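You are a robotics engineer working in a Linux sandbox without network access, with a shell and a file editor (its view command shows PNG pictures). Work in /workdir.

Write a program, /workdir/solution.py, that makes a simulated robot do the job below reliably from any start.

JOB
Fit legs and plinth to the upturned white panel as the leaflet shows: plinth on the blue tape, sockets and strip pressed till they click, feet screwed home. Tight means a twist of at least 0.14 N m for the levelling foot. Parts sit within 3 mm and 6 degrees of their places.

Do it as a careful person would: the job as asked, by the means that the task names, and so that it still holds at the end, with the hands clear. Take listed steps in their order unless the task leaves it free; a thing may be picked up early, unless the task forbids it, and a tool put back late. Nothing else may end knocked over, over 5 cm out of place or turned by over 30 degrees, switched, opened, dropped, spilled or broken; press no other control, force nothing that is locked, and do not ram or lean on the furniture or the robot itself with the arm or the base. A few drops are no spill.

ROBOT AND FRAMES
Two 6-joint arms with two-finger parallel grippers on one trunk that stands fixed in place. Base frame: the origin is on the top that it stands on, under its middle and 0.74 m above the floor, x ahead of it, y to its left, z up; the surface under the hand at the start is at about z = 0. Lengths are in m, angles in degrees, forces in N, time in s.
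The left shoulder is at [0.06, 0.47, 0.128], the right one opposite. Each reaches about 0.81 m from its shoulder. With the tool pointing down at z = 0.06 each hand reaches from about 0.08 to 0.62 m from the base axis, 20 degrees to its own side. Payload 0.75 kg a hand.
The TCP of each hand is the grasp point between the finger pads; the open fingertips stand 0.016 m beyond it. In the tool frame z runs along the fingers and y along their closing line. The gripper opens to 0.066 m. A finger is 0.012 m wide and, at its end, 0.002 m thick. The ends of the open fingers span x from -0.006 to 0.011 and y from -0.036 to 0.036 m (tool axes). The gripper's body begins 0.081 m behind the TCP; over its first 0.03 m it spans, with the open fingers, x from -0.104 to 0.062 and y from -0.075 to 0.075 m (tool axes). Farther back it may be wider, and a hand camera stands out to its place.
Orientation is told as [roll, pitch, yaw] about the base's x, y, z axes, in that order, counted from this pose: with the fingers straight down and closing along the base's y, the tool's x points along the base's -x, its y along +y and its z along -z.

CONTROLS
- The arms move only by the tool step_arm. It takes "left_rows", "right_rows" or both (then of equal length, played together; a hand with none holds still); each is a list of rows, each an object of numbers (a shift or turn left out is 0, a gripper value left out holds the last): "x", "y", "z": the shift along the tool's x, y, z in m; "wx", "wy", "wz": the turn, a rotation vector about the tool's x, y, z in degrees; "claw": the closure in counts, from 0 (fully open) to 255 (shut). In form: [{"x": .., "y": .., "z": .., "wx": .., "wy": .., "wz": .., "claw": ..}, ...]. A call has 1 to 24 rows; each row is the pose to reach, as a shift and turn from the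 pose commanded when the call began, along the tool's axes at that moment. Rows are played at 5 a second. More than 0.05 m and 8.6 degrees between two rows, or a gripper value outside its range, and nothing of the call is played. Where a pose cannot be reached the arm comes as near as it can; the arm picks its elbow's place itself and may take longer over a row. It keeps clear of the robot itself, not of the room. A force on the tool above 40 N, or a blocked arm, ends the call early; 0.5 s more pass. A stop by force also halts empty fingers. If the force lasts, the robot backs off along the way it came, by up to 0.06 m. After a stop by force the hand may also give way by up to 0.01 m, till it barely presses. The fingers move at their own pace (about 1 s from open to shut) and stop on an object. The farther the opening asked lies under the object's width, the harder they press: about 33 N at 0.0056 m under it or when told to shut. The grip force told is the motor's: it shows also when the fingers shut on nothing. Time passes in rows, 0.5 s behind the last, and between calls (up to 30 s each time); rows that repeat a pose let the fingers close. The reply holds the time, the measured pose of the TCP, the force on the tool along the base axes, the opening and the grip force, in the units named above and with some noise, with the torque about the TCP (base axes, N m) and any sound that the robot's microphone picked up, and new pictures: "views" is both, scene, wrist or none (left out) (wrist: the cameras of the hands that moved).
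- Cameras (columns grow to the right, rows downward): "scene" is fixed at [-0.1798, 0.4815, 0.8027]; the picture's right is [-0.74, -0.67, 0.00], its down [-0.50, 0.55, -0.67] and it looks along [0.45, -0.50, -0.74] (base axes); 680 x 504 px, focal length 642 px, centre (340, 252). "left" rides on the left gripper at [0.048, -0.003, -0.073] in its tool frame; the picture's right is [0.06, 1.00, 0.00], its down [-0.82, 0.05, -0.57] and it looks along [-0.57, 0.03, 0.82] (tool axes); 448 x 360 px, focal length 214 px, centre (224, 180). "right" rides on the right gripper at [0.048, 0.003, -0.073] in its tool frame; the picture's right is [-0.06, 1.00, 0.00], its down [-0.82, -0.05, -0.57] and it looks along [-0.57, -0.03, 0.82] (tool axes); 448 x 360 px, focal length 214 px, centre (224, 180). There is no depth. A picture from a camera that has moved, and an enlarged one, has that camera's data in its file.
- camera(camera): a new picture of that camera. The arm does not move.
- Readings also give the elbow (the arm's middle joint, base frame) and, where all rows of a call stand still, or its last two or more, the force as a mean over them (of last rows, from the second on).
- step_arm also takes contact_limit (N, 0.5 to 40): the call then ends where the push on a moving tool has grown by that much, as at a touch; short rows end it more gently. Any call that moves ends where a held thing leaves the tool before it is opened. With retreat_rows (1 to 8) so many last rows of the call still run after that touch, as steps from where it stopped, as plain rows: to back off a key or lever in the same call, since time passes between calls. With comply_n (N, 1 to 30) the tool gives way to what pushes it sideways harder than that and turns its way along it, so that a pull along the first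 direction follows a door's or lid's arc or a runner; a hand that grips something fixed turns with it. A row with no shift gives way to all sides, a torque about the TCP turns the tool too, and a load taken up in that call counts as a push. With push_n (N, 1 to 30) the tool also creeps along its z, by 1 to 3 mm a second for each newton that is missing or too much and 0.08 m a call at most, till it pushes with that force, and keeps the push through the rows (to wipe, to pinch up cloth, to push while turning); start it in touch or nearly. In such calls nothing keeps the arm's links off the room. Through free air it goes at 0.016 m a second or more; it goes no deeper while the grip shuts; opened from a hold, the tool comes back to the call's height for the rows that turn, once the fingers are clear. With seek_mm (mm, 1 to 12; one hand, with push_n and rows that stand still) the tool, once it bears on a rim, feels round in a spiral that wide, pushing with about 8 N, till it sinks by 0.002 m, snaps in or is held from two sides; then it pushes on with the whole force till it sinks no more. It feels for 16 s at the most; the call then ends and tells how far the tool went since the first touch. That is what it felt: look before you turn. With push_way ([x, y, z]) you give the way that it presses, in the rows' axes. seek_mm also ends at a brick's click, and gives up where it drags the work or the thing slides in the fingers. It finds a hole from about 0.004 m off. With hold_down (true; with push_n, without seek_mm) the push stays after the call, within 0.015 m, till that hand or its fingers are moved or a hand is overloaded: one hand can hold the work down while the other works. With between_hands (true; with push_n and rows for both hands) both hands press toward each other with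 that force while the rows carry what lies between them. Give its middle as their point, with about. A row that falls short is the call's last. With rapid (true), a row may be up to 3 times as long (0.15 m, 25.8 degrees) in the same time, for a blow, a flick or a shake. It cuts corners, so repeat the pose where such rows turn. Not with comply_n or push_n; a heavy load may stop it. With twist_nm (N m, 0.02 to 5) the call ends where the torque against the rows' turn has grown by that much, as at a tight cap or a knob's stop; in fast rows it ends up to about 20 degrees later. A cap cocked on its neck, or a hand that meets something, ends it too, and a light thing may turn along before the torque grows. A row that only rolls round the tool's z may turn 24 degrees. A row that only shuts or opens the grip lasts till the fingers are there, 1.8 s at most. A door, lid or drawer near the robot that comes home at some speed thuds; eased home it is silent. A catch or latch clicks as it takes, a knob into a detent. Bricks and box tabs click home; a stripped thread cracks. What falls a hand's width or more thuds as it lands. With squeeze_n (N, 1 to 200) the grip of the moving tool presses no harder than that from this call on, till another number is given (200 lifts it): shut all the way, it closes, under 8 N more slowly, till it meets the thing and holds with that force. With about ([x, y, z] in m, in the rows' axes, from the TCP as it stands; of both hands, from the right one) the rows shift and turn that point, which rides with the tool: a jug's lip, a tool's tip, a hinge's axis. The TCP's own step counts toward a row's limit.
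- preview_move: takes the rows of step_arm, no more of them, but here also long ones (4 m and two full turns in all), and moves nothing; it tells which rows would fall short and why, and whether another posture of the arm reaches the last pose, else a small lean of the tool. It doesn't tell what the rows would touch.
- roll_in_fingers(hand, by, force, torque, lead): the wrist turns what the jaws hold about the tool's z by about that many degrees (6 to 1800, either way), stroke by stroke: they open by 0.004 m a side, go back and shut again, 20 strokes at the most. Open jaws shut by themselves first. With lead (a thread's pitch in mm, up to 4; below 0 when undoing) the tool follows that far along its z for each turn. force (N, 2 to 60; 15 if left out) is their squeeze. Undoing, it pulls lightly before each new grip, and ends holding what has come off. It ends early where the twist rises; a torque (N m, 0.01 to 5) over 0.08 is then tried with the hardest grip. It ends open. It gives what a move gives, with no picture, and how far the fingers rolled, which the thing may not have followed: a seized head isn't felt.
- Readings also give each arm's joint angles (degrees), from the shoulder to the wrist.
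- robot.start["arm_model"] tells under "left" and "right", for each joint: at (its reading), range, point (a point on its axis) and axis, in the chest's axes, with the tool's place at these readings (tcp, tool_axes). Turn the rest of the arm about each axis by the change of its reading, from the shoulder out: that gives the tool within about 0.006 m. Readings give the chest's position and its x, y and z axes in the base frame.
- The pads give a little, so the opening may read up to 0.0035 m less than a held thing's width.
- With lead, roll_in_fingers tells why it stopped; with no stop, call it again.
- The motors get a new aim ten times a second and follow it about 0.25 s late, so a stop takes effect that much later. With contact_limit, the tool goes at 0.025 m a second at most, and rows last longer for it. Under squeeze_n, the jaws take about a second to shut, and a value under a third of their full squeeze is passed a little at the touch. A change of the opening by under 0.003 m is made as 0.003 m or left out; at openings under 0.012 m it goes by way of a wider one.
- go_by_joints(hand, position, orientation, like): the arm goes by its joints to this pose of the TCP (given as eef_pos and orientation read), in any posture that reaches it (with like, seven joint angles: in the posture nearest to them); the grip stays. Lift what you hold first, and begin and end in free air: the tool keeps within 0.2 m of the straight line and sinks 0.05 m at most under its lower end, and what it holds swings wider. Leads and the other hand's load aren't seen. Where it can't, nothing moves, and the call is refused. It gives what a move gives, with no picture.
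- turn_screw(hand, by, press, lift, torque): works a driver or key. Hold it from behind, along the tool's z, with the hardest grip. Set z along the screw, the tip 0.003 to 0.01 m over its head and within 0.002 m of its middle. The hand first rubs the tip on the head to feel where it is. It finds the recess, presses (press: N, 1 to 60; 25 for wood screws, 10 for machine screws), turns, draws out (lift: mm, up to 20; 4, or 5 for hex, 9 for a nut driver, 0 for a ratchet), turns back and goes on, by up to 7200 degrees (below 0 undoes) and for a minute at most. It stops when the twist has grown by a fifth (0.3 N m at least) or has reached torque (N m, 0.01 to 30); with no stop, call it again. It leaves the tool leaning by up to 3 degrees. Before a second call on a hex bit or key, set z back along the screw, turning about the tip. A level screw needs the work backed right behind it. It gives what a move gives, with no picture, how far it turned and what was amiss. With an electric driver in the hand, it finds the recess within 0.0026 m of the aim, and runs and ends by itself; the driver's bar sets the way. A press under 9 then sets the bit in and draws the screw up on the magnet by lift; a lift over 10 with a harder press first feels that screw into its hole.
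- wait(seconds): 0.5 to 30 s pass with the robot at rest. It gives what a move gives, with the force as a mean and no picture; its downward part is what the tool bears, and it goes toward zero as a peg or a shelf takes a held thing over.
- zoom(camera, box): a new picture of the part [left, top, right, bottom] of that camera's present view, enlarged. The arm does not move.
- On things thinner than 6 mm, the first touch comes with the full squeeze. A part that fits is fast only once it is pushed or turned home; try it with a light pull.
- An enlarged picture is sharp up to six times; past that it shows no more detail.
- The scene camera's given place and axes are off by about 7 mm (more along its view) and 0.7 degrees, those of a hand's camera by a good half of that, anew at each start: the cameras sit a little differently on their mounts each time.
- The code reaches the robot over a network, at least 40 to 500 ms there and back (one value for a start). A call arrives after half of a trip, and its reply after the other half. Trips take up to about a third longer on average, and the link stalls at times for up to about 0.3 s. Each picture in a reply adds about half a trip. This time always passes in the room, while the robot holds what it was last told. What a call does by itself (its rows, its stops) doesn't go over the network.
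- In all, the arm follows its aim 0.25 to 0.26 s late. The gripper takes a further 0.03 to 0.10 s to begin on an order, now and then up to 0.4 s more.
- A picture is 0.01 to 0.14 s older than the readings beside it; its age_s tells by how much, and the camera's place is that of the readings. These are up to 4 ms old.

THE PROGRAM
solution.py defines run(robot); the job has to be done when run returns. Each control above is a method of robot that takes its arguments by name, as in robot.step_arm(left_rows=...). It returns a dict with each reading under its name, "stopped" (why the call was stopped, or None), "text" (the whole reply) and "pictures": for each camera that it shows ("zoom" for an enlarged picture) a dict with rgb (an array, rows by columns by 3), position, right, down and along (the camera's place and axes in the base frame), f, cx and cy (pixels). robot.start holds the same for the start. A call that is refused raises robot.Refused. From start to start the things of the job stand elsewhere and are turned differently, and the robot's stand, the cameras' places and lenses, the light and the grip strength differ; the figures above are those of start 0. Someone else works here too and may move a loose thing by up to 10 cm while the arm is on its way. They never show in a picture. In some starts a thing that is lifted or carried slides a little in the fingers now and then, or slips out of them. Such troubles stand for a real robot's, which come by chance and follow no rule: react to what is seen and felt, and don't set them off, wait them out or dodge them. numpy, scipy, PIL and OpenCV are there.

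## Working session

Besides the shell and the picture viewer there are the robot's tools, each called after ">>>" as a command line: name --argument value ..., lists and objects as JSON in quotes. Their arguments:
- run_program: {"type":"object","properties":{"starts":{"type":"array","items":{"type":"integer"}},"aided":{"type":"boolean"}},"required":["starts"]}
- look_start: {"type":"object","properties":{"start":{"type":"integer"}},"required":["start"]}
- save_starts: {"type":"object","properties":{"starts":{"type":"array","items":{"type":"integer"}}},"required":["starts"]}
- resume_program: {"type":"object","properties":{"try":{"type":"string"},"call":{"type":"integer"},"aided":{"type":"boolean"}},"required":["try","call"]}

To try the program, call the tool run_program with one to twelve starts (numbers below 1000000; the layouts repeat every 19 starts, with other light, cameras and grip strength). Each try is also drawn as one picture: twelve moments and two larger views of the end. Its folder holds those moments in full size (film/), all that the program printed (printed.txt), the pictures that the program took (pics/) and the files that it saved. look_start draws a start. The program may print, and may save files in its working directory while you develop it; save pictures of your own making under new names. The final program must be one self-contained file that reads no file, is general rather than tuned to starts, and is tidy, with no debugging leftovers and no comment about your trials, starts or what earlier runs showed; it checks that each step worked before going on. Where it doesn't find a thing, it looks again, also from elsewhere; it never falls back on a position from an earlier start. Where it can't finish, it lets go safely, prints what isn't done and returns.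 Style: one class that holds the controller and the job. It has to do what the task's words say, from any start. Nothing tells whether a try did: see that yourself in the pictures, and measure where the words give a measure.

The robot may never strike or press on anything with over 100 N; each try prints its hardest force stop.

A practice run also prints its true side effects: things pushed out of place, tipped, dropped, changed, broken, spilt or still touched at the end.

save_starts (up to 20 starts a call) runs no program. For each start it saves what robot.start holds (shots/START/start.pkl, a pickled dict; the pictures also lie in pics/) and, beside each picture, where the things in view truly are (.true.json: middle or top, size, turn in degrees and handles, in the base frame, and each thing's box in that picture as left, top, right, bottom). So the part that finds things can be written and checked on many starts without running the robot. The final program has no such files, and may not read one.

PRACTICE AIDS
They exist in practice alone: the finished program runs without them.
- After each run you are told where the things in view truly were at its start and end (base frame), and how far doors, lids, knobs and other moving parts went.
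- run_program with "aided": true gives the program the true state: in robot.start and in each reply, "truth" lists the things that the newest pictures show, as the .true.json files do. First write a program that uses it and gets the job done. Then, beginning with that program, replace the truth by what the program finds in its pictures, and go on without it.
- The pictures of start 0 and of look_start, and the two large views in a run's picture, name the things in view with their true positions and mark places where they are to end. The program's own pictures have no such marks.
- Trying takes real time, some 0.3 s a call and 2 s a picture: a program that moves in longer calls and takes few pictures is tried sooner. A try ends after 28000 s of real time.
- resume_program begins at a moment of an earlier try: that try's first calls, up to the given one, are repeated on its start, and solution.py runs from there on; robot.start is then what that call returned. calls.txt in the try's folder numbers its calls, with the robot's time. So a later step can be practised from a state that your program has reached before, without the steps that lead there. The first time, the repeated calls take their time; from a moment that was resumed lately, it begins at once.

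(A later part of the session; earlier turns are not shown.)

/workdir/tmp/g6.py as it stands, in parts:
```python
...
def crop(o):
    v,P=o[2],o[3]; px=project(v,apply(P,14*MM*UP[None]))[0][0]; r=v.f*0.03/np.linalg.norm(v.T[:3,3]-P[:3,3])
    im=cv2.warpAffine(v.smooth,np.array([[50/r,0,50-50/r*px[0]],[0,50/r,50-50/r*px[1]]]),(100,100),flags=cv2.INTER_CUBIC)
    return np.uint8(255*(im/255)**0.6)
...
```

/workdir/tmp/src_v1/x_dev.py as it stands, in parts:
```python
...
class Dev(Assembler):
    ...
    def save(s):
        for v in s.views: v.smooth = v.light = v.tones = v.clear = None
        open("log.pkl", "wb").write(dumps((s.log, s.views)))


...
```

>>> run_program --starts '[78,79,80,81,82,83,84,85,86,90]' --aided false

```text
start 78: the program ran to its end; ended at 2111 s after 973 calls; force stops 0; side effects: none; picture: runs/043_start78/film.png
truly, at the start (base frame, m): slim unit floor panel middle [0.358, 0.01, 0.009], turned 90.0 degrees; square leg middle [0.3, 0.229, 0.06], turned -89.0 degrees; square leg middle [0.307, -0.181, 0.06], turned -89.0 degrees; square leg middle [0.298, 0.313, 0.06], turned -89.0 degrees; square leg middle [0.308, -0.265, 0.06], turned -89.0 degrees; red plinth collar middle [0.451, -0.18, 0.031], turned -89.0 degrees; red plinth collar middle [0.452, -0.264, 0.031], turned -89.0 degrees; notched green plinth middle [0.344, -0.355, 0.066], turned 1.0 degrees; vent grille middle [0.444, 0.274, 0.045], turned -89.0 degrees; leg socket middle [0.23, 0.227, 0.031], turned -89.0 degrees; levelling foot middle [0.37, 0.23, 0.021], turned -89.0 degrees; leg socket middle [0.237, -0.182, 0.031], turned -89.0 degrees; levelling foot middle [0.377, -0.181, 0.021], turned -89.0 degrees; leg socket middle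 [0.228, 0.311, 0.031], turned -89.0 degrees; levelling foot middle [0.368, 0.314, 0.021], turned -89.0 degrees; leg socket middle [0.238, -0.266, 0.031], turned -89.0 degrees
truly, at the end (base frame, m): slim unit floor panel middle [0.355, 0.011, 0.009], turned 91.0 degrees; square leg middle [0.284, 0.1, 0.064], turned -90.0 degrees; square leg middle [0.425, 0.102, 0.064], turned -178.0 degrees; red plinth collar middle [0.432, 0.102, 0.055], turned 91.0 degrees; notched green plinth middle [0.463, 0.012, 0.062], turned 91.0 degrees; vent grille middle [0.467, 0.012, 0.083], turned -90.0 degrees; leg socket middle [0.285, 0.101, 0.027], turned -89.0 degrees; levelling foot middle [0.425, 0.102, 0.1], turned -123.0 degrees; levelling foot middle [0.426, -0.078, 0.1], turned -72.0 degrees; leg socket middle [0.425, 0.102, 0.027], turned -89.0 degrees; levelling foot middle [0.284, 0.1, 0.1], turned -132.0 degrees; leg socket middle [0.426, -0.078, 0.027], turned -90.0 degrees; levelling foot middle [0.286, -0.079, 0.1], turned -84.0 degrees; plinth sealing strip middle [0.467, 0.012, 0.107], turned -90.0 degrees; pink polishing cloth middle [0.378, 0.557, 0.016], its own corners [[0.252, 0.521, 0.002], [0.348, 0.574, 0.001], [0.471, 0.667, 0.001], [0.435, 0.492, 0.001]], 24% lying open; left leg parts board middle [0.333, 0.318, 0.02], turned -89.0 degrees
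Setback: the strip does not go home
Setback: no strip can be reached
Setback: no strip can be reached
The plinth stands 2.9 mm from its place.
The plinth stands 1.0 mm from its place.
All parts are fitted.

start 79: the program ran to its end; ended at 1215 s after 670 calls; force stops 0; side effects: none; picture: runs/043_start79/film.png
truly, at the start (base frame, m): slim unit floor panel middle [0.327, -0.04, 0.009], turned -84.0 degrees; square leg middle [0.311, 0.165, 0.06], turned -89.0 degrees; square leg middle [0.326, -0.239, 0.06], turned -91.0 degrees; square leg middle [0.309, 0.249, 0.06], turned -89.0 degrees; square leg middle [0.324, -0.323, 0.06], turned -91.0 degrees; red plinth collar middle [0.469, -0.243, 0.031], turned -91.0 degrees; red plinth collar middle [0.467, -0.327, 0.031], turned -91.0 degrees; notched green plinth middle [0.357, -0.414, 0.066], turned -1.0 degrees; vent grille middle [0.455, 0.21, 0.045], turned -89.0 degrees; leg socket middle [0.241, 0.163, 0.031], turned -89.0 degrees; levelling foot middle [0.381, 0.166, 0.021], turned -89.0 degrees; leg socket middle [0.173, -0.235, 0.019], turned 156.0 degrees; levelling foot middle [0.396, -0.241, 0.021], turned -91.0 degrees; leg socket middle [0.239, 0.247, 0.031], turned -89.0 degrees; levelling foot middle [0.379, 0.25, 0.021], turned -89.0 degrees; leg socket middle [0.254, -0.322, 0.031], turned -91.0 degrees
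truly, at the end (base frame, m): slim unit floor panel middle [0.326, -0.039, 0.009], turned -84.0 degrees; square leg middle [0.386, 0.058, 0.064], turned -86.0 degrees; square leg middle [0.266, -0.136, 0.064], turned 5.0 degrees; square leg middle [0.246, 0.043, 0.064], turned -174.0 degrees; square leg middle [0.405, -0.121, 0.064], turned -85.0 degrees; red plinth collar middle [0.259, -0.136, 0.055], turned -84.0 degrees; red plinth collar middle [0.24, 0.043, 0.055], turned -84.0 degrees; notched green plinth middle [0.22, -0.049, 0.062], turned -83.0 degrees; vent grille middle [0.216, -0.051, 0.083], turned -83.0 degrees; leg socket middle [0.246, 0.043, 0.027], turned -84.0 degrees; levelling foot middle [0.386, 0.058, 0.1], turned -113.0 degrees; leg socket middle [0.266, -0.136, 0.027], turned -84.0 degrees; levelling foot middle [0.405, -0.121, 0.101], turned -62.0 degrees; leg socket middle [0.386, 0.058, 0.027], turned -84.0 degrees; levelling foot middle [0.246, 0.043, 0.1], turned -122.0 degrees; leg socket middle [0.405, -0.121, 0.027], turned 97.0 degrees
The plinth stands 0.6 mm from its place.
All parts are fitted.

start 80: the program ran to its end; ended at 1595 s after 744 calls; force stops 0; side effects: none; picture: runs/043_start80/film.png
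truly, at the start (base frame, m): slim unit floor panel middle [0.352, -0.047, 0.009], turned -90.0 degrees; square leg middle [0.312, 0.174, 0.06], turned -83.0 degrees; square leg middle [0.313, -0.239, 0.06], turned -90.0 degrees; square leg middle [0.301, 0.257, 0.06], turned -83.0 degrees; square leg middle [0.313, -0.323, 0.06], turned -90.0 degrees; red plinth collar middle [0.457, -0.239, 0.031], turned -90.0 degrees; red plinth collar middle [0.456, -0.323, 0.031], turned -90.0 degrees; notched green plinth middle [0.348, -0.413, 0.066], turned 0.0 degrees; vent grille middle [0.45, 0.233, 0.045], turned -83.0 degrees; leg socket middle [0.242, 0.165, 0.031], turned -83.0 degrees; levelling foot middle [0.381, 0.182, 0.021], turned -83.0 degrees; leg socket middle [0.243, -0.239, 0.031], turned -90.0 degrees; levelling foot middle [0.383, -0.239, 0.021], turned -90.0 degrees; leg socket middle [0.232, 0.248, 0.031], turned -83.0 degrees; levelling foot middle [0.371, 0.266, 0.021], turned -83.0 degrees; leg socket middle [0.174, -0.265, 0.019], turned 11.0 degrees
truly, at the end (base frame, m): slim unit floor panel middle [0.348, -0.047, 0.009], turned -91.0 degrees; square leg middle [0.279, 0.044, 0.064], turned -93.0 degrees; square leg middle [0.276, -0.136, 0.064], turned -93.0 degrees; square leg middle [0.42, 0.042, 0.064], turned -91.0 degrees; square leg middle [0.416, -0.139, 0.064], turned -3.0 degrees; red plinth collar middle [0.273, 0.044, 0.055], turned -93.0 degrees; notched green plinth middle [0.242, -0.045, 0.062], turned -91.0 degrees; vent grille middle [0.238, -0.044, 0.083], turned -91.0 degrees; levelling foot middle [0.279, 0.044, 0.1], turned -153.0 degrees; levelling foot middle [0.416, -0.139, 0.101], turned -77.0 degrees; leg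 socket middle [0.419, 0.041, 0.027], turned -91.0 degrees; levelling foot middle [0.42, 0.042, 0.1], turned -111.0 degrees; leg socket middle [0.416, -0.139, 0.027], turned -92.0 degrees; levelling foot middle [0.276, -0.136, 0.101], turned 13.0 degrees; plinth sealing strip middle [0.238, -0.045, 0.107], turned -91.0 degrees; pink polishing cloth middle [0.378, 0.507, 0.016], its own corners [[0.252, 0.471, 0.002], [0.348, 0.524, 0.001], [0.471, 0.617, 0.001], [0.434, 0.442, 0.001]], 24% lying open
The plinth stands 3.0 mm from its place.
The plinth stands 1.1 mm from its place.
All parts are fitted.

start 81: the program ran to its end; ended at 1258 s after 678 calls; force stops 0; side effects: none; picture: runs/043_start81/film.png
truly, at the start (base frame, m): slim unit floor panel middle [0.321, -0.032, 0.009], turned -92.0 degrees; square leg middle [0.315, 0.172, 0.06], turned -90.0 degrees; square leg middle [0.319, -0.232, 0.06], turned -89.0 degrees; square leg middle [0.315, 0.256, 0.06], turned -90.0 degrees; square leg middle [0.32, -0.316, 0.06], turned -89.0 degrees; red plinth collar middle [0.462, -0.229, 0.031], turned -89.0 degrees; red plinth collar middle [0.464, -0.313, 0.031], turned -89.0 degrees; notched green plinth middle [0.357, -0.405, 0.066], turned 1.0 degrees; vent grille middle [0.46, 0.214, 0.045], turned -90.0 degrees; leg socket middle [0.245, 0.172, 0.031], turned -90.0 degrees; levelling foot middle [0.385, 0.172, 0.021], turned -90.0 degrees; leg socket middle [0.249, -0.233, 0.031], turned -89.0 degrees; levelling foot middle [0.389, -0.23, 0.021], turned -89.0 degrees; leg socket middle [0.245, 0.256, 0.031], turned -90.0 degrees; levelling foot middle [0.385, 0.256, 0.021], turned -90.0 degrees; leg socket middle [0.177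, -0.268, 0.018], turned -49.0 degrees
truly, at the end (base frame, m): slim unit floor panel middle [0.32, -0.033, 0.009], turned -92.0 degrees; square leg middle [0.254, 0.059, 0.064], turned -92.0 degrees; square leg middle [0.387, -0.126, 0.064], turned -92.0 degrees; square leg middle [0.394, 0.054, 0.064], turned 176.0 degrees; square leg middle [0.247, -0.12, 0.064], turned -2.0 degrees; notched green plinth middle [0.213, -0.028, 0.062], turned -92.0 degrees; vent grille middle [0.21, -0.029, 0.083], turned -92.0 degrees; levelling foot middle [0.394, 0.054, 0.1], turned -135.0 degrees; levelling foot middle [0.387, -0.126, 0.1], turned -87.0 degrees; levelling foot middle [0.254, 0.059, 0.1], turned -111.0 degrees; leg socket middle [0.387, -0.125, 0.027], turned -91.0 degrees; levelling foot middle [0.247, -0.12, 0.1], turned -67.0 degrees; plinth sealing strip middle [0.21, -0.028, 0.107], turned -92.0 degrees; pink polishing cloth middle [0.378, 0.508, 0.016], its own corners [[0.252, 0.471, 0.002], [0.348, 0.525, 0.001], [0.47, 0.617, 0.001], [0.434, 0.442, 0.001]], 24% lying open; right leg parts board middle [0.356, -0.319, 0.018], turned -89.0 degrees; left leg parts board middle [0.35, 0.26, 0.02], turned -90.0 degrees
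The plinth stands 0.9 mm from its place.
All parts are fitted.

start 82: the program ran to its end; ended at 1484 s after 747 calls; force stops 0; side effects: none; picture: runs/043_start82/film.png
truly, at the start (base frame, m): slim unit floor panel middle [0.346, -0.028, 0.009], turned 93.0 degrees; square leg middle [0.323, 0.169, 0.06], turned -89.0 degrees; square leg middle [0.315, -0.232, 0.06], turned -90.0 degrees; square leg middle [0.323, 0.253, 0.06], turned -89.0 degrees; square leg middle [0.315, -0.316, 0.06], turned -90.0 degrees; red plinth collar middle [0.458, -0.232, 0.031], turned -90.0 degrees; red plinth collar middle [0.458, -0.316, 0.031], turned -90.0 degrees; notched green plinth middle [0.35, -0.406, 0.066], turned 0.0 degrees; vent grille middle [0.468, 0.212, 0.045], turned -89.0 degrees; leg socket middle [0.253, 0.168, 0.031], turned -89.0 degrees; levelling foot middle [0.393, 0.17, 0.021], turned -89.0 degrees; leg socket middle [0.171, -0.222, 0.019], turned -66.0 degrees; levelling foot middle [0.385, -0.232, 0.021], turned -90.0 degrees; leg socket middle [0.253, 0.252, 0.031], turned -89.0 degrees; levelling foot middle [0.393, 0.254, 0.021], turned -89.0 degrees; leg socket middle [0.172, -0.294, 0.018], turned 78.0 degrees
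truly, at the end (base frame, m): slim unit floor panel middle [0.344, -0.028, 0.009], turned 93.0 degrees; square leg middle [0.269, 0.058, 0.064], turned -88.0 degrees; square leg middle [0.278, -0.121, 0.064], turned 1.0 degrees; square leg middle [0.41, 0.065, 0.064], turned -177.0 degrees; square leg middle [0.418, -0.114, 0.064], turned -87.0 degrees; red plinth collar middle [0.425, -0.114, 0.055], turned 93.0 degrees; red plinth collar middle [0.417, 0.066, 0.055], turned 93.0 degrees; notched green plinth middle [0.451, -0.023, 0.062], turned 92.0 degrees; vent grille middle [0.454, -0.023, 0.083], turned -88.0 degrees; leg socket middle [0.269, 0.058, 0.027], turned -87.0 degrees; levelling foot middle [0.41, 0.065, 0.1], turned -113.0 degrees; leg socket middle [0.278, -0.121, 0.027], turned -87.0 degrees; levelling foot middle [0.418, -0.114, 0.1], turned -68.0 degrees; leg socket middle [0.409, 0.065, 0.027], turned -87.0 degrees; levelling foot middle [0.269, 0.058, 0.1], turned -110.0 degrees; leg socket middle [0.418, -0.115, 0.027], turned -88.0 degrees
The plinth stands 2.5 mm from its place.
The plinth stands 1.2 mm from its place.
All parts are fitted.

start 83: the program ran to its end; ended at 1733 s after 807 calls; force stops 0; side effects: none; picture: runs/043_start83/film.png
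truly, at the start (base frame, m): slim unit floor panel middle [0.338, -0.039, 0.009], turned -94.0 degrees; square leg middle [0.316, 0.166, 0.06], turned -88.0 degrees; square leg middle [0.315, -0.232, 0.06], turned -90.0 degrees; square leg middle [0.313, 0.25, 0.06], turned -88.0 degrees; square leg middle [0.315, -0.316, 0.06], turned -90.0 degrees; red plinth collar middle [0.458, -0.232, 0.031], turned -90.0 degrees; red plinth collar middle [0.458, -0.316, 0.031], turned -90.0 degrees; notched green plinth middle [0.35, -0.406, 0.066], turned 0.0 degrees; vent grille middle [0.459, 0.213, 0.045], turned -88.0 degrees; leg socket middle [0.246, 0.164, 0.031], turned -88.0 degrees; levelling foot middle [0.386, 0.168, 0.021], turned -88.0 degrees; leg socket middle [0.166, -0.261, 0.019], turned -62.0 degrees; levelling foot middle [0.385, -0.232, 0.021], turned -90.0 degrees; leg socket middle [0.243, 0.247, 0.031], turned -88.0 degrees; levelling foot middle [0.383, 0.252, 0.021], turned -88.0 degrees; leg socket middle [0.245, -0.316, 0.031], turned -90.0 degrees
truly, at the end (base frame, m): slim unit floor panel middle [0.337, -0.038, 0.009], turned -94.0 degrees; square leg middle [0.273, 0.057, 0.064], turned -95.0 degrees; square leg middle [0.261, -0.123, 0.064], turned -6.0 degrees; square leg middle [0.412, 0.048, 0.064], turned -96.0 degrees; square leg middle [0.401, -0.132, 0.064], turned -5.0 degrees; red plinth collar middle [0.266, 0.057, 0.055], turned -95.0 degrees; notched green plinth middle [0.23, -0.03, 0.062], turned -94.0 degrees; vent grille middle [0.226, -0.03, 0.083], turned -94.0 degrees; leg socket middle [0.273, 0.057, 0.027], turned -93.0 degrees; levelling foot middle [0.273, 0.057, 0.1], turned -156.0 degrees; levelling foot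 middle [0.401, -0.132, 0.1], turned -86.0 degrees; leg socket middle [0.412, 0.048, 0.027], turned -94.0 degrees; levelling foot middle [0.412, 0.048, 0.1], turned -101.0 degrees; leg socket middle [0.401, -0.132, 0.027], turned 87.0 degrees; levelling foot middle [0.261, -0.123, 0.101], turned -80.0 degrees; plinth sealing strip middle [0.227, -0.03, 0.107], turned -94.0 degrees
Setback: the strip slipped out of the fingers
The plinth stands 2.0 mm from its place.
The plinth stands 0.8 mm from its place.
All parts are fitted.

start 84: the program ran to its end; ended at 1646 s after 736 calls; force stops 0; side effects: none; picture: runs/043_start84/film.png
truly, at the start (base frame, m): slim unit floor panel middle [0.33, -0.03, 0.009], turned -90.0 degrees; square leg middle [0.314, 0.165, 0.06], turned -85.0 degrees; square leg middle [0.315, -0.232, 0.06], turned -90.0 degrees; square leg middle [0.307, 0.248, 0.06], turned -85.0 degrees; square leg middle [0.315, -0.316, 0.06], turned -90.0 degrees; red plinth collar middle [0.458, -0.232, 0.031], turned -90.0 degrees; red plinth collar middle [0.458, -0.316, 0.031], turned -90.0 degrees; notched green plinth middle [0.35, -0.406, 0.066], turned 0.0 degrees; vent grille middle [0.455, 0.219, 0.045], turned -85.0 degrees; leg socket middle [0.244, 0.159, 0.031], turned -85.0 degrees; levelling foot middle [0.384, 0.17, 0.021], turned -85.0 degrees; leg socket middle [0.18, -0.235, 0.018], turned -102.0 degrees; levelling foot middle [0.385, -0.232, 0.021], turned -90.0 degrees; leg socket middle [0.237, 0.242, 0.031], turned -85.0 degrees; levelling foot middle [0.377, 0.254, 0.021], turned -85.0 degrees; leg socket middle [0.245, -0.316, 0.031], turned -90.0 degrees
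truly, at the end (base frame, m): slim unit floor panel middle [0.327, -0.029, 0.009], turned -90.0 degrees; square leg middle [0.257, 0.06, 0.064], turned -91.0 degrees; square leg middle [0.257, -0.119, 0.064], turned 0.0 degrees; square leg middle [0.397, 0.06, 0.064], turned -90.0 degrees; square leg middle [0.397, -0.119, 0.064], turned -2.0 degrees; red plinth collar middle [0.251, 0.06, 0.055], turned -90.0 degrees; notched green plinth middle [0.221, -0.03, 0.062], turned -90.0 degrees; vent grille middle [0.217, -0.031, 0.083], turned -90.0 degrees; leg socket middle [0.257, 0.061, 0.027], turned 90.0 degrees; levelling foot middle [0.397, 0.06, 0.1], turned -104.0 degrees; leg socket middle [0.397, -0.119, 0.027], turned 89.0 degrees; levelling foot middle [0.397, -0.119, 0.101], turned -63.0 degrees; leg socket middle [0.397, 0.061, 0.027], turned -90.0 degrees; levelling foot middle [0.257, 0.06, 0.1], turned -142.0 degrees; levelling foot middle [0.257, -0.119, 0.101], turned -76.0 degrees; plinth sealing strip middle [0.218, -0.03, 0.107], turned -90.0 degrees
The plinth stands 1.5 mm from its place.
The plinth stands 0.9 mm from its place.
All parts are fitted.

start 85: the program ran to its end; ended at 1656 s after 733 calls; force stops 0; side effects: none; picture: runs/043_start85/film.png
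truly, at the start (base frame, m): slim unit floor panel middle [0.324, -0.037, 0.009], turned -94.0 degrees; square leg middle [0.309, 0.172, 0.06], turned -94.0 degrees; square leg middle [0.314, -0.239, 0.06], turned -94.0 degrees; square leg middle [0.315, 0.256, 0.06], turned -94.0 degrees; square leg middle [0.308, -0.323, 0.06], turned -94.0 degrees; red plinth collar middle [0.457, -0.248, 0.031], turned -94.0 degrees; red plinth collar middle [0.452, -0.332, 0.031], turned -94.0 degrees; notched green plinth middle [0.338, -0.415, 0.066], turned -4.0 degrees; vent grille middle [0.457, 0.205, 0.045], turned -94.0 degrees; leg socket middle [0.239, 0.177, 0.031], turned -94.0 degrees; levelling foot middle [0.379, 0.168, 0.021], turned -94.0 degrees; leg socket middle [0.244, -0.235, 0.031], turned -94.0 degrees; levelling foot middle [0.383, -0.244, 0.021], turned -94.0 degrees; leg socket middle [0.245, 0.261, 0.031], turned -94.0 degrees; levelling foot middle [0.385, 0.252, 0.021], turned -94.0 degrees; leg socket middle [0.168, -0.321, 0.018], turned 55.0 degrees
truly, at the end (base frame, m): slim unit floor panel middle [0.322, -0.037, 0.009], turned -95.0 degrees; square leg middle [0.26, 0.058, 0.064], turned -95.0 degrees; square leg middle [0.385, -0.132, 0.064], turned -4.0 degrees; square leg middle [0.4, 0.047, 0.064], turned 173.0 degrees; square leg middle [0.245, -0.121, 0.064], turned -4.0 degrees; notched green plinth middle [0.216, -0.029, 0.062], turned -94.0 degrees; vent grille middle [0.212, -0.029, 0.083], turned -94.0 degrees; leg socket middle [0.26, 0.058, 0.027], turned -95.0 degrees; levelling foot middle [0.4, 0.047, 0.1], turned -135.0 degrees; levelling foot middle [0.385, -0.132, 0.1], turned -84.0 degrees; leg socket middle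 [0.4, 0.047, 0.027], turned -95.0 degrees; levelling foot middle [0.26, 0.058, 0.1], turned -119.0 degrees; leg socket middle [0.385, -0.133, 0.027], turned -94.0 degrees; levelling foot middle [0.245, -0.121, 0.101], turned -80.0 degrees; plinth sealing strip middle [0.212, -0.029, 0.107], turned -94.0 degrees; pink polishing cloth middle [0.378, 0.508, 0.016], its own corners [[0.252, 0.471, 0.002], [0.348, 0.525, 0.001], [0.47, 0.617, 0.001], [0.434, 0.442, 0.001]], 24% lying open
Setback: the plinth does not go home
The plinth stands 0.8 mm from its place.
All parts are fitted.

start 86: the program ran to its end; ended at 1444 s after 790 calls; force stops 0; side effects: none; picture: runs/043_start86/film.png
truly, at the start (base frame, m): slim unit floor panel middle [0.291, 0.016, 0.009], turned -96.0 degrees; square leg middle [0.256, 0.225, 0.06], turned -94.0 degrees; square leg middle [0.265, -0.182, 0.06], turned -90.0 degrees; square leg middle [0.262, 0.309, 0.06], turned -94.0 degrees; square leg middle [0.265, -0.266, 0.06], turned -90.0 degrees; red plinth collar middle [0.408, -0.182, 0.031], turned -90.0 degrees; red plinth collar middle [0.408, -0.266, 0.031], turned -90.0 degrees; notched green plinth middle [0.3, -0.356, 0.066], turned 0.0 degrees; vent grille middle [0.404, 0.258, 0.045], turned -94.0 degrees; leg socket middle [0.187, 0.229, 0.031], turned -94.0 degrees; levelling foot middle [0.326, 0.221, 0.021], turned -94.0 degrees; leg socket middle [0.195, -0.182, 0.031], turned -90.0 degrees; levelling foot middle [0.335, -0.182, 0.021], turned -90.0 degrees; leg socket middle [0.192, 0.313, 0.031], turned -94.0 degrees; levelling foot middle [0.332, 0.304, 0.021], turned -94.0 degrees; leg socket middle [0.135, -0.201, 0.019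], turned 82.0 degrees
truly, at the end (base frame, m): slim unit floor panel middle [0.291, 0.016, 0.009], turned -95.0 degrees; square leg middle [0.369, 0.099, 0.064], turned 174.0 degrees; square leg middle [0.352, -0.08, 0.064], turned -7.0 degrees; red plinth collar middle [0.207, -0.066, 0.055], turned -96.0 degrees; red plinth collar middle [0.223, 0.113, 0.055], turned -96.0 degrees; notched green plinth middle [0.185, 0.027, 0.062], turned -95.0 degrees; vent grille middle [0.181, 0.027, 0.083], turned -95.0 degrees; leg socket middle [0.229, 0.112, 0.027], turned -96.0 degrees; levelling foot middle [0.369, 0.099, 0.1], turned -134.0 degrees; leg socket middle [0.213, -0.067, 0.027], turned -95.0 degrees; levelling foot middle [0.352, -0.08, 0.101], turned -61.0 degrees; leg socket middle [0.369, 0.099, 0.027], turned -96.0 degrees; levelling foot middle [0.23, 0.112, 0.1], turned -126.0 degrees; leg socket middle [0.352, -0.08, 0.027], turned 84.0 degrees; levelling foot middle [0.213, -0.067, 0.101], turned -68.0 degrees; plinth sealing strip middle [0.181, 0.027, 0.107], turned -95.0 degrees
Setback: the plinth does not go home
The plinth stands 1.2 mm from its place.
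All parts are fitted.

start 90: the program ran to its end; ended at 1629 s after 822 calls; force stops 0; side effects: none; picture: runs/043_start90/film.png
truly, at the start (base frame, m): slim unit floor panel middle [0.338, -0.026, 0.009], turned -91.0 degrees; square leg middle [0.309, 0.172, 0.06], turned -89.0 degrees; square leg middle [0.315, -0.232, 0.06], turned -90.0 degrees; square leg middle [0.308, 0.256, 0.06], turned -89.0 degrees; square leg middle [0.315, -0.316, 0.06], turned -90.0 degrees; red plinth collar middle [0.458, -0.232, 0.031], turned -90.0 degrees; red plinth collar middle [0.458, -0.316, 0.031], turned -90.0 degrees; notched green plinth middle [0.35, -0.406, 0.066], turned 0.0 degrees; vent grille middle [0.453, 0.215, 0.045], turned -89.0 degrees; leg socket middle [0.239, 0.171, 0.031], turned -89.0 degrees; levelling foot middle [0.379, 0.172, 0.021], turned -89.0 degrees; leg socket middle [0.245, -0.232, 0.031], turned -90.0 degrees; levelling foot middle [0.385, -0.232, 0.021], turned -90.0 degrees; leg socket middle [0.238, 0.255, 0.031], turned -89.0 degrees; levelling foot middle [0.378, 0.256, 0.021], turned -89.0 degrees; leg socket middle [0.168, -0.302, 0.019], turned -93.0 degrees
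truly, at the end (base frame, m): slim unit floor panel middle [0.336, -0.027, 0.009], turned -91.0 degrees; square leg middle [0.267, 0.064, 0.064], turned -90.0 degrees; square leg middle [0.407, 0.062, 0.064], turned 178.0 degrees; square leg middle [0.405, -0.118, 0.064], turned -1.0 degrees; red plinth collar middle [0.259, -0.116, 0.055], turned -90.0 degrees; red plinth collar middle [0.26, 0.063, 0.055], turned -90.0 degrees; notched green plinth middle [0.23, -0.025, 0.062], turned -90.0 degrees; vent grille middle [0.225, -0.026, 0.083], turned -90.0 degrees; leg socket middle [0.267, 0.064, 0.027], turned -90.0 degrees; levelling foot middle [0.407, 0.062, 0.101], turned -105.0 degrees; leg socket middle [0.265, -0.116, 0.027], turned -90.0 degrees; levelling foot middle [0.405, -0.118, 0.1], turned -72.0 degrees; leg socket middle [0.407, 0.062, 0.027], turned -91.0 degrees; levelling foot middle [0.267, 0.064, 0.1], turned -109.0 degrees; leg socket middle [0.405, -0.118, 0.027], turned -90.0 degrees; levelling foot middle [0.265, -0.116, 0.1], turned -81.0 degrees
Setback: the collar is not where it was
The plinth stands 2.1 mm from its place.
The plinth stands 1.3 mm from its place.
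The plinth stands 0.5 mm from its place.
All parts are fitted.
```

```bash
cd /workdir && cmp solution.py tmp/final_v2.py && python3 - <<'E'
import numpy as np
# start: panel x, y, yaw, plinth x, y, yaw, grille x, y
R={78:(355,11,91,463,12,91,467,12),79:(326,-39,-84,220,-49,-83,216,-51),80:(348,-47,-91,242,-45,-91,238,-44),81:(320,-33,-92,213,-28,-92,210,-29),82:(344,-28,93,451,-23,92,454,-23),83:(337,-38,-94,230,-30,-94,226,-30),84:(327,-29,-90,221,-30,-90,217,-31),85:(322,-37,-95,216,-29,-94,212,-29),86:(291,16,-95,185,27,-95,181,27),90:(336,-27,-91,230,-25,-90,225,-26)}
for k,(x,y,a,px,py,pa,gx,gy) in R.items():
    d=np.array([np.sin(np.radians(a)),-np.cos(np.radians(a))])
    print(k,'plinth %.1f grille %.1f turn %d'%(np.linalg.norm([px-x,py-y]-106.25*d),np.linalg.norm([gx-x,gy-y]-110*d),pa-a),end=' | ')
E
python3 tmp/sb.py runs/043_start78 runs/043_start83 runs/043_start85 runs/043_start86 runs/043_start90
```

```text
78 plinth 2.0 grille 2.2 turn 0 | 79 plinth 1.2 grille 0.8 turn 1 | 80 plinth 0.3 grille 1.1 turn 0 | 81 plinth 1.5 grille 0.2 turn 0 | 82 plinth 1.1 grille 0.8 turn -1 | 83 plinth 1.2 grille 1.3 turn 0 | 84 plinth 1.0 grille 2.0 turn 0 | 85 plinth 1.3 grille 1.6 turn 1 | 86 plinth 1.7 grille 1.5 turn 0 | 90 plinth 0.3 grille 1.4 turn 1 | runs/043_start78 201 201 ['the strip does not go home', 'no strip can be reached', 'no strip can be reached'] [['710', '1420.4'], ['757', '1564.9'], ['804', '1706.6']]
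runs/043_start83 158 158 ['the strip slipped out of the fingers'] [['628', '1283.2']]
runs/043_start85 133 133 ['the plinth does not go home'] [['589', '1267.6']]
runs/043_start86 140 140 ['the plinth does not go home'] [['638', '1109.1']]
runs/043_start90 175 175 ['the collar is not where it was'] [['251', '427.4']]
```

View /workdir/tmp/sb0.png

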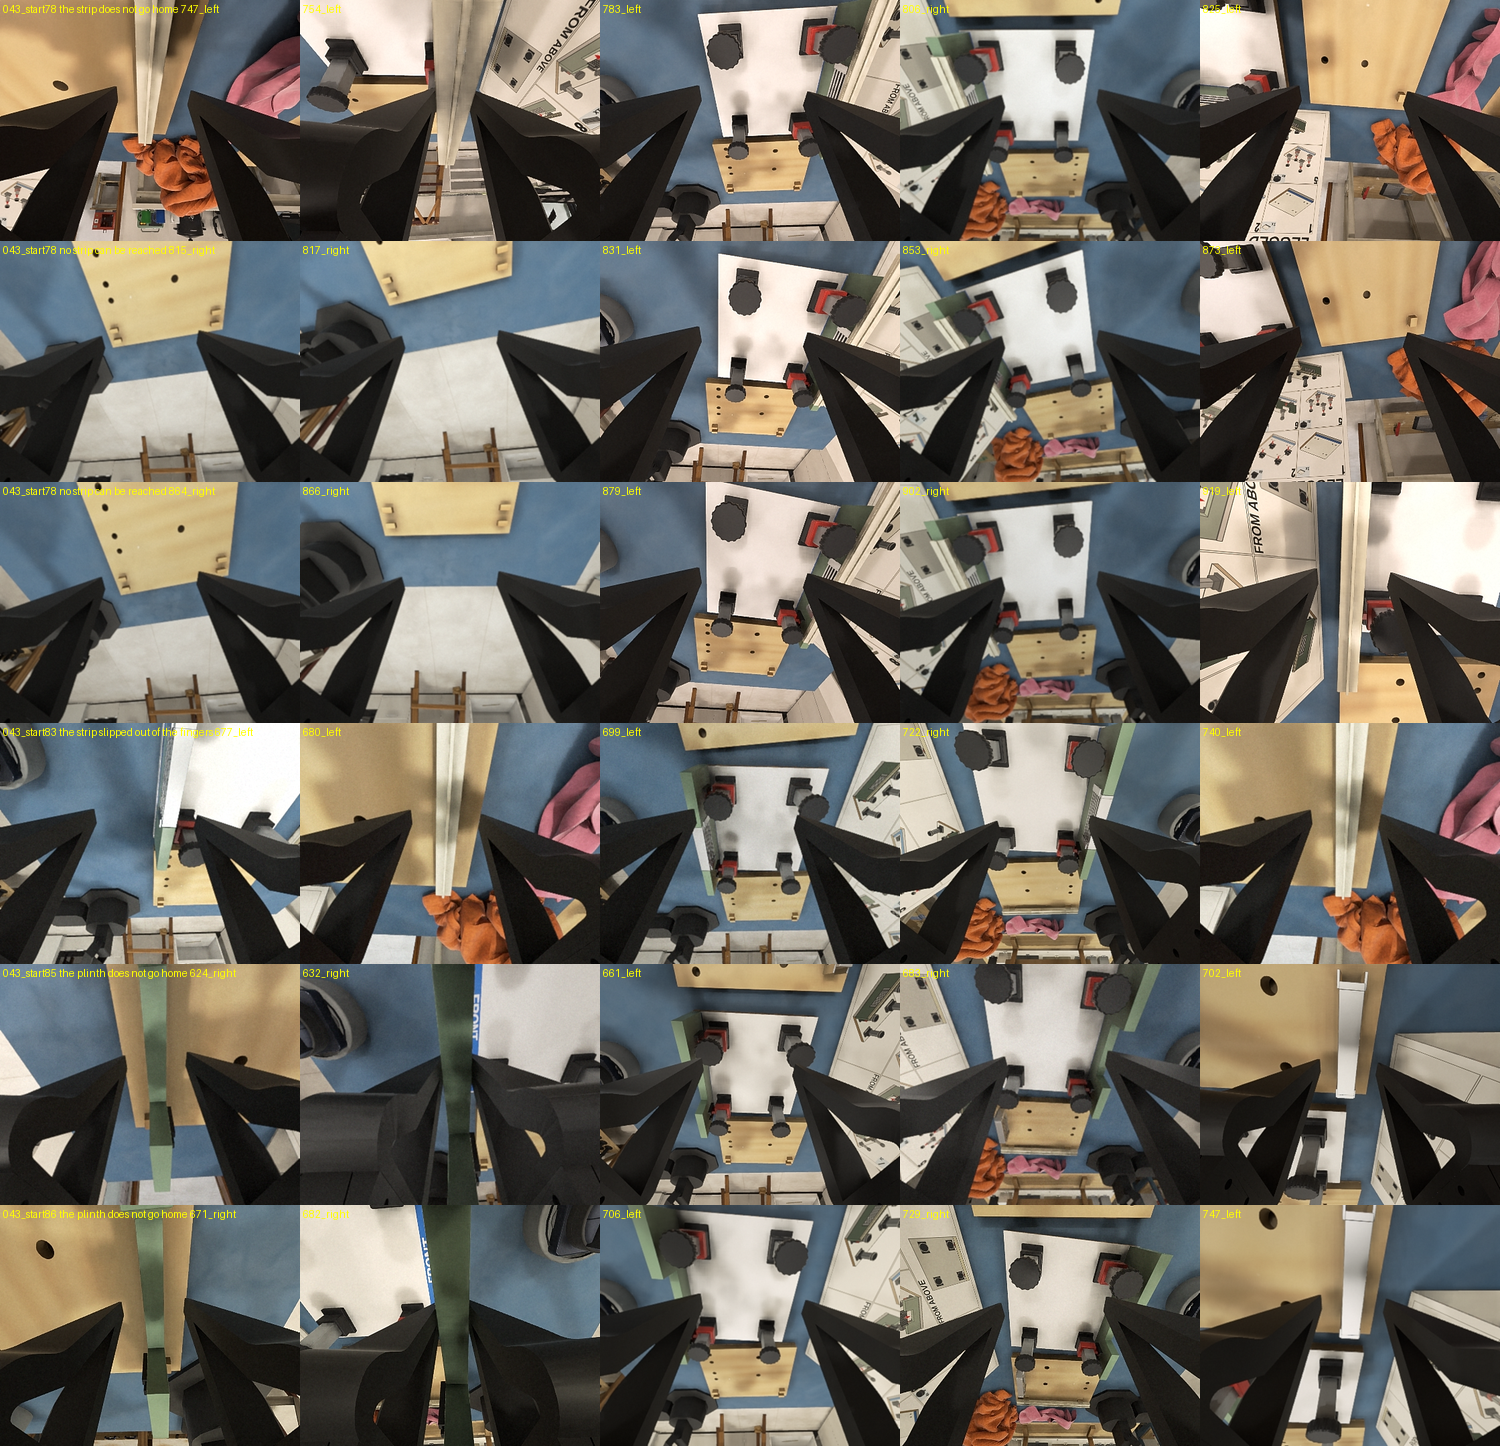

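```bash
cd /workdir && cmp solution.py tmp/final_v2.py && echo same && wc -l solution.py && ls runs | tail -12 && ls runs/043_start79 && ls runs/043_start79/film | head -20 && for s in 78 79 80 81 82 83 84 85 86 90; do echo "== $s"; cat runs/043_start$s/printed.txt | tail -12; done
```

```text
same
1825 solution.py
041_start71
042_start71
043_start78
043_start79
043_start80
043_start81
043_start82
043_start83
043_start84
043_start85
043_start86
043_start90
calls.txt
film
film.png
pics
printed.txt
solution.py
00_0s.png
01_35s.png
02_70s.png
03_139s.png
04_201s.png
05_285s.png
06_443s.png
07_611s.png
08_795s.png
09_929s.png
10_1090s.png
11_1215s.png
== 78
Setback: the strip does not go home
Setback: no strip can be reached
Setback: no strip can be reached
The plinth stands 2.9 mm from its place.
The plinth stands 1.0 mm from its place.
All parts are fitted.
== 79
The plinth stands 0.6 mm from its place.
All parts are fitted.
== 80
The plinth stands 3.0 mm from its place.
The plinth stands 1.1 mm from its place.
All parts are fitted.
== 81
The plinth stands 0.9 mm from its place.
All parts are fitted.
== 82
The plinth stands 2.5 mm from its place.
The plinth stands 1.2 mm from its place.
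All parts are fitted.
== 83
Setback: the strip slipped out of the fingers
The plinth stands 2.0 mm from its place.
The plinth stands 0.8 mm from its place.
All parts are fitted.
== 84
The plinth stands 1.5 mm from its place.
The plinth stands 0.9 mm from its place.
All parts are fitted.
== 85
Setback: the plinth does not go home
The plinth stands 0.8 mm from its place.
All parts are fitted.
== 86
Setback: the plinth does not go home
The plinth stands 1.2 mm from its place.
All parts are fitted.
== 90
Setback: the collar is not where it was
The plinth stands 2.1 mm from its place.
The plinth stands 1.3 mm from its place.
The plinth stands 0.5 mm from its place.
All parts are fitted.
```

View /workdir/runs/043_start79/film.png

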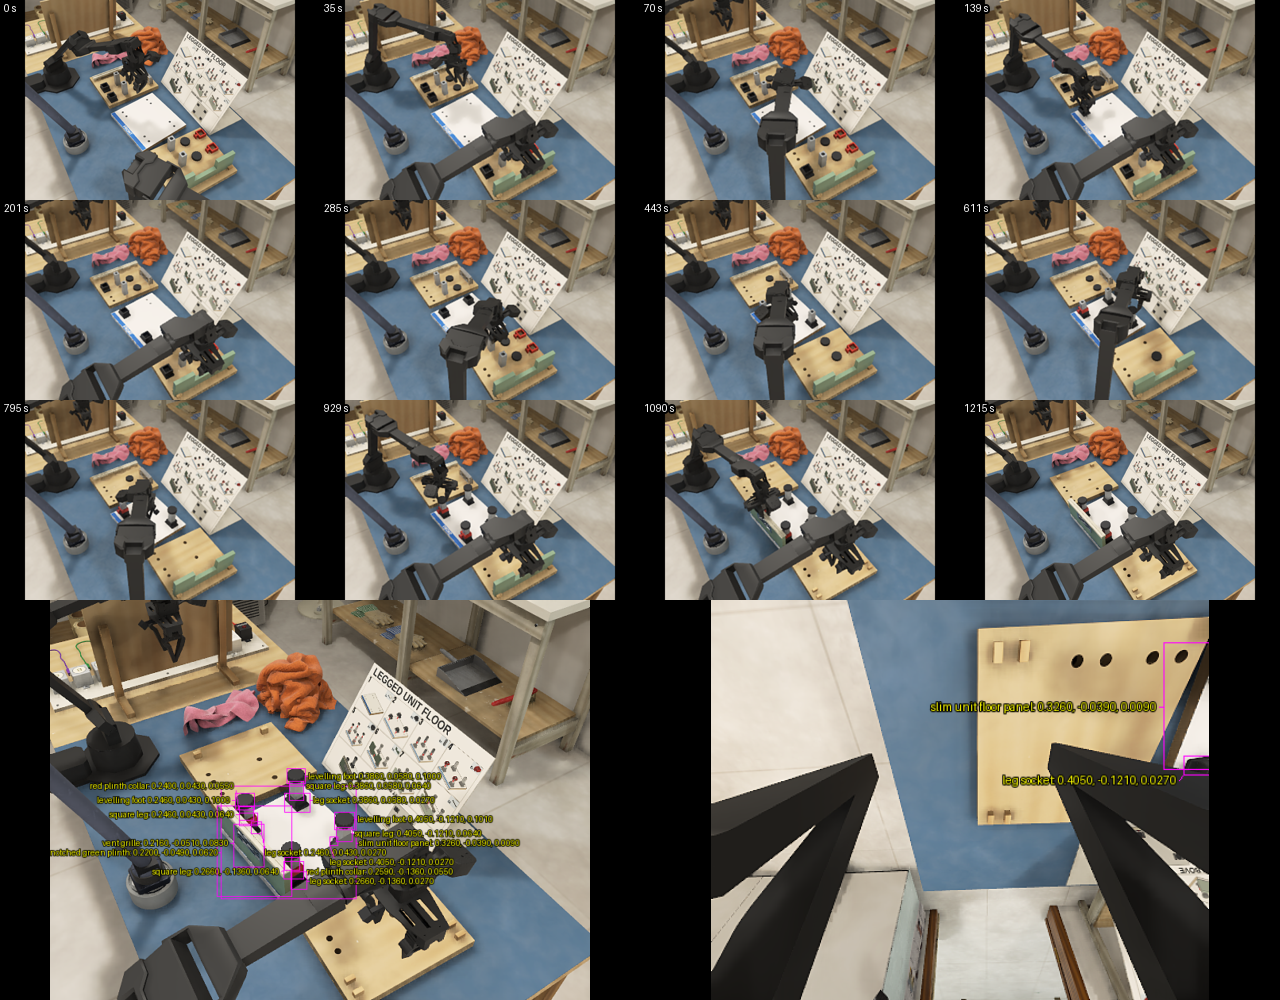

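```bash
cd /workdir && for s in 78 79 82 90; do echo "== $s"; ls runs/043_start$s/pics | grep png | tail -8; tail -25 runs/043_start$s/calls.txt | cut -c1-160; done
```

```text
== 78
971_right.png
973_right.png
976_right.png
980_right.png
982_right.png
985_left.png
996_left.png
998_left.png
949 2051.3 s step_arm
950 2054.6 s step_arm
951 2054.9 s camera
952 2057.7 s step_arm
953 2058.0 s camera
954 2062.6 s step_arm
955 2062.9 s camera
956 2065.5 s step_arm
957 2065.8 s camera
958 2068.5 s step_arm
959 2068.8 s camera
960 2072.8 s step_arm
961 2073.0 s camera
962 2078.1 s step_arm
963 2080.1 s step_arm
964 2080.4 s camera
965 2086.2 s step_arm
966 2091.8 s step_arm
967 2096.9 s step_arm
968 2097.2 s camera
969 2099.8 s step_arm
970 2100.1 s camera
971 2104.3 s step_arm
972 2109.7 s go_by_joints
973 2110.8 s go_by_joints
== 79
706_right.png
708_right.png
710_right.png
712_right.png
714_right.png
717_right.png
721_right.png
723_right.png
646 1161.6 s step_arm
647 1164.2 s step_arm
648 1164.3 s camera
649 1166.5 s step_arm
650 1166.6 s camera
651 1170.8 s step_arm
652 1170.9 s camera
653 1173.4 s step_arm
654 1173.4 s camera
655 1175.9 s step_arm
656 1176.0 s camera
657 1179.7 s step_arm
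658 1179.7 s camera
659 1184.4 s step_arm
660 1186.3 s step_arm
661 1186.4 s camera
662 1192.1 s step_arm
663 1197.5 s step_arm
664 1202.5 s step_arm
665 1202.5 s camera
666 1204.6 s step_arm
667 1204.6 s camera
668 1208.9 s step_arm
669 1214.2 s go_by_joints
670 1215.0 s go_by_joints
== 82
785_right.png
787_right.png
789_right.png
791_right.png
793_right.png
796_right.png
801_right.png
803_right.png
723 1428.3 s step_arm
724 1428.5 s camera
725 1431.0 s step_arm
726 1431.2 s camera
727 1436.1 s step_arm
728 1436.3 s camera
729 1438.7 s step_arm
730 1438.9 s camera
731 1441.4 s step_arm
732 1441.7 s camera
733 1445.1 s step_arm
734 1445.4 s camera
735 1450.2 s step_arm
736 1452.7 s step_arm
737 1452.9 s camera
738 1458.6 s step_arm
739 1464.1 s step_arm
740 1469.6 s step_arm
741 1470.5 s step_arm
742 1470.7 s camera
743 1473.2 s step_arm
744 1473.4 s camera
745 1477.9 s step_arm
746 1483.2 s go_by_joints
747 1484.1 s go_by_joints
== 90
863_right.png
865_right.png
867_right.png
869_right.png
871_right.png
874_right.png
878_right.png
880_right.png
798 1573.9 s step_arm
799 1576.8 s step_arm
800 1576.9 s camera
801 1579.3 s step_arm
802 1579.5 s camera
803 1584.0 s step_arm
804 1584.2 s camera
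805 1586.5 s step_arm
806 1586.7 s camera
807 1589.7 s step_arm
808 1589.8 s camera
809 1593.8 s step_arm
810 1593.9 s camera
811 1598.7 s step_arm
812 1600.8 s step_arm
813 1600.9 s camera
814 1606.5 s step_arm
815 1611.9 s step_arm
816 1616.2 s step_arm
817 1616.3 s camera
818 1618.7 s step_arm
819 1618.8 s camera
820 1622.8 s step_arm
821 1628.4 s go_by_joints
822 1629.2 s go_by_joints
```

```bash
cd /workdir && python3 - <<'E'
import glob, os
from PIL import Image, ImageDraw
rows=[]
for s in (78,79,82,90):
    ps=sorted(glob.glob(f'runs/043_start{s}/pics/*_right.png'), key=lambda p:int(os.path.basename(p).split('_')[0]))
    sel=[ps[-5],ps[-3],ps[-1]]
    ims=[]
    for p in sel:
        im=Image.open(p).convert('RGB')
        ImageDraw.Draw(im).text((4,4),f'{s} '+os.path.basename(p),fill=(255,255,0))
        ims.append(im)
    rows.append(ims)
W,H=448,360
out=Image.new('RGB',(W*3,H*4))
for i,r in enumerate(rows):
    for j,im in enumerate(r):
        out.paste(im.resize((W,H)),(j*W,i*H))
out.save('tmp/end_strips.png')
rows=[]
out=Image.new('RGB',(1400,1200))
for k,s in enumerate((78,79,82,90)):
    p=sorted(glob.glob(f'runs/043_start{s}/film/11_*.png'))[0]
    im=Image.open(p).convert('RGB'); print(im.size)
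    w,h=im.size
    c=im.crop((int(w*.22),int(h*.33),int(w*.72),int(h*.9))).resize((700,600),Image.LANCZOS)
    ImageDraw.Draw(c).text((4,4),str(s),fill=(255,255,0))
    out.paste(c,((k%2)*700,(k//2)*600))
out.save('tmp/end_scene.png')
E
```

```text
(640, 400)
(640, 400)
(640, 400)
(640, 400)
```

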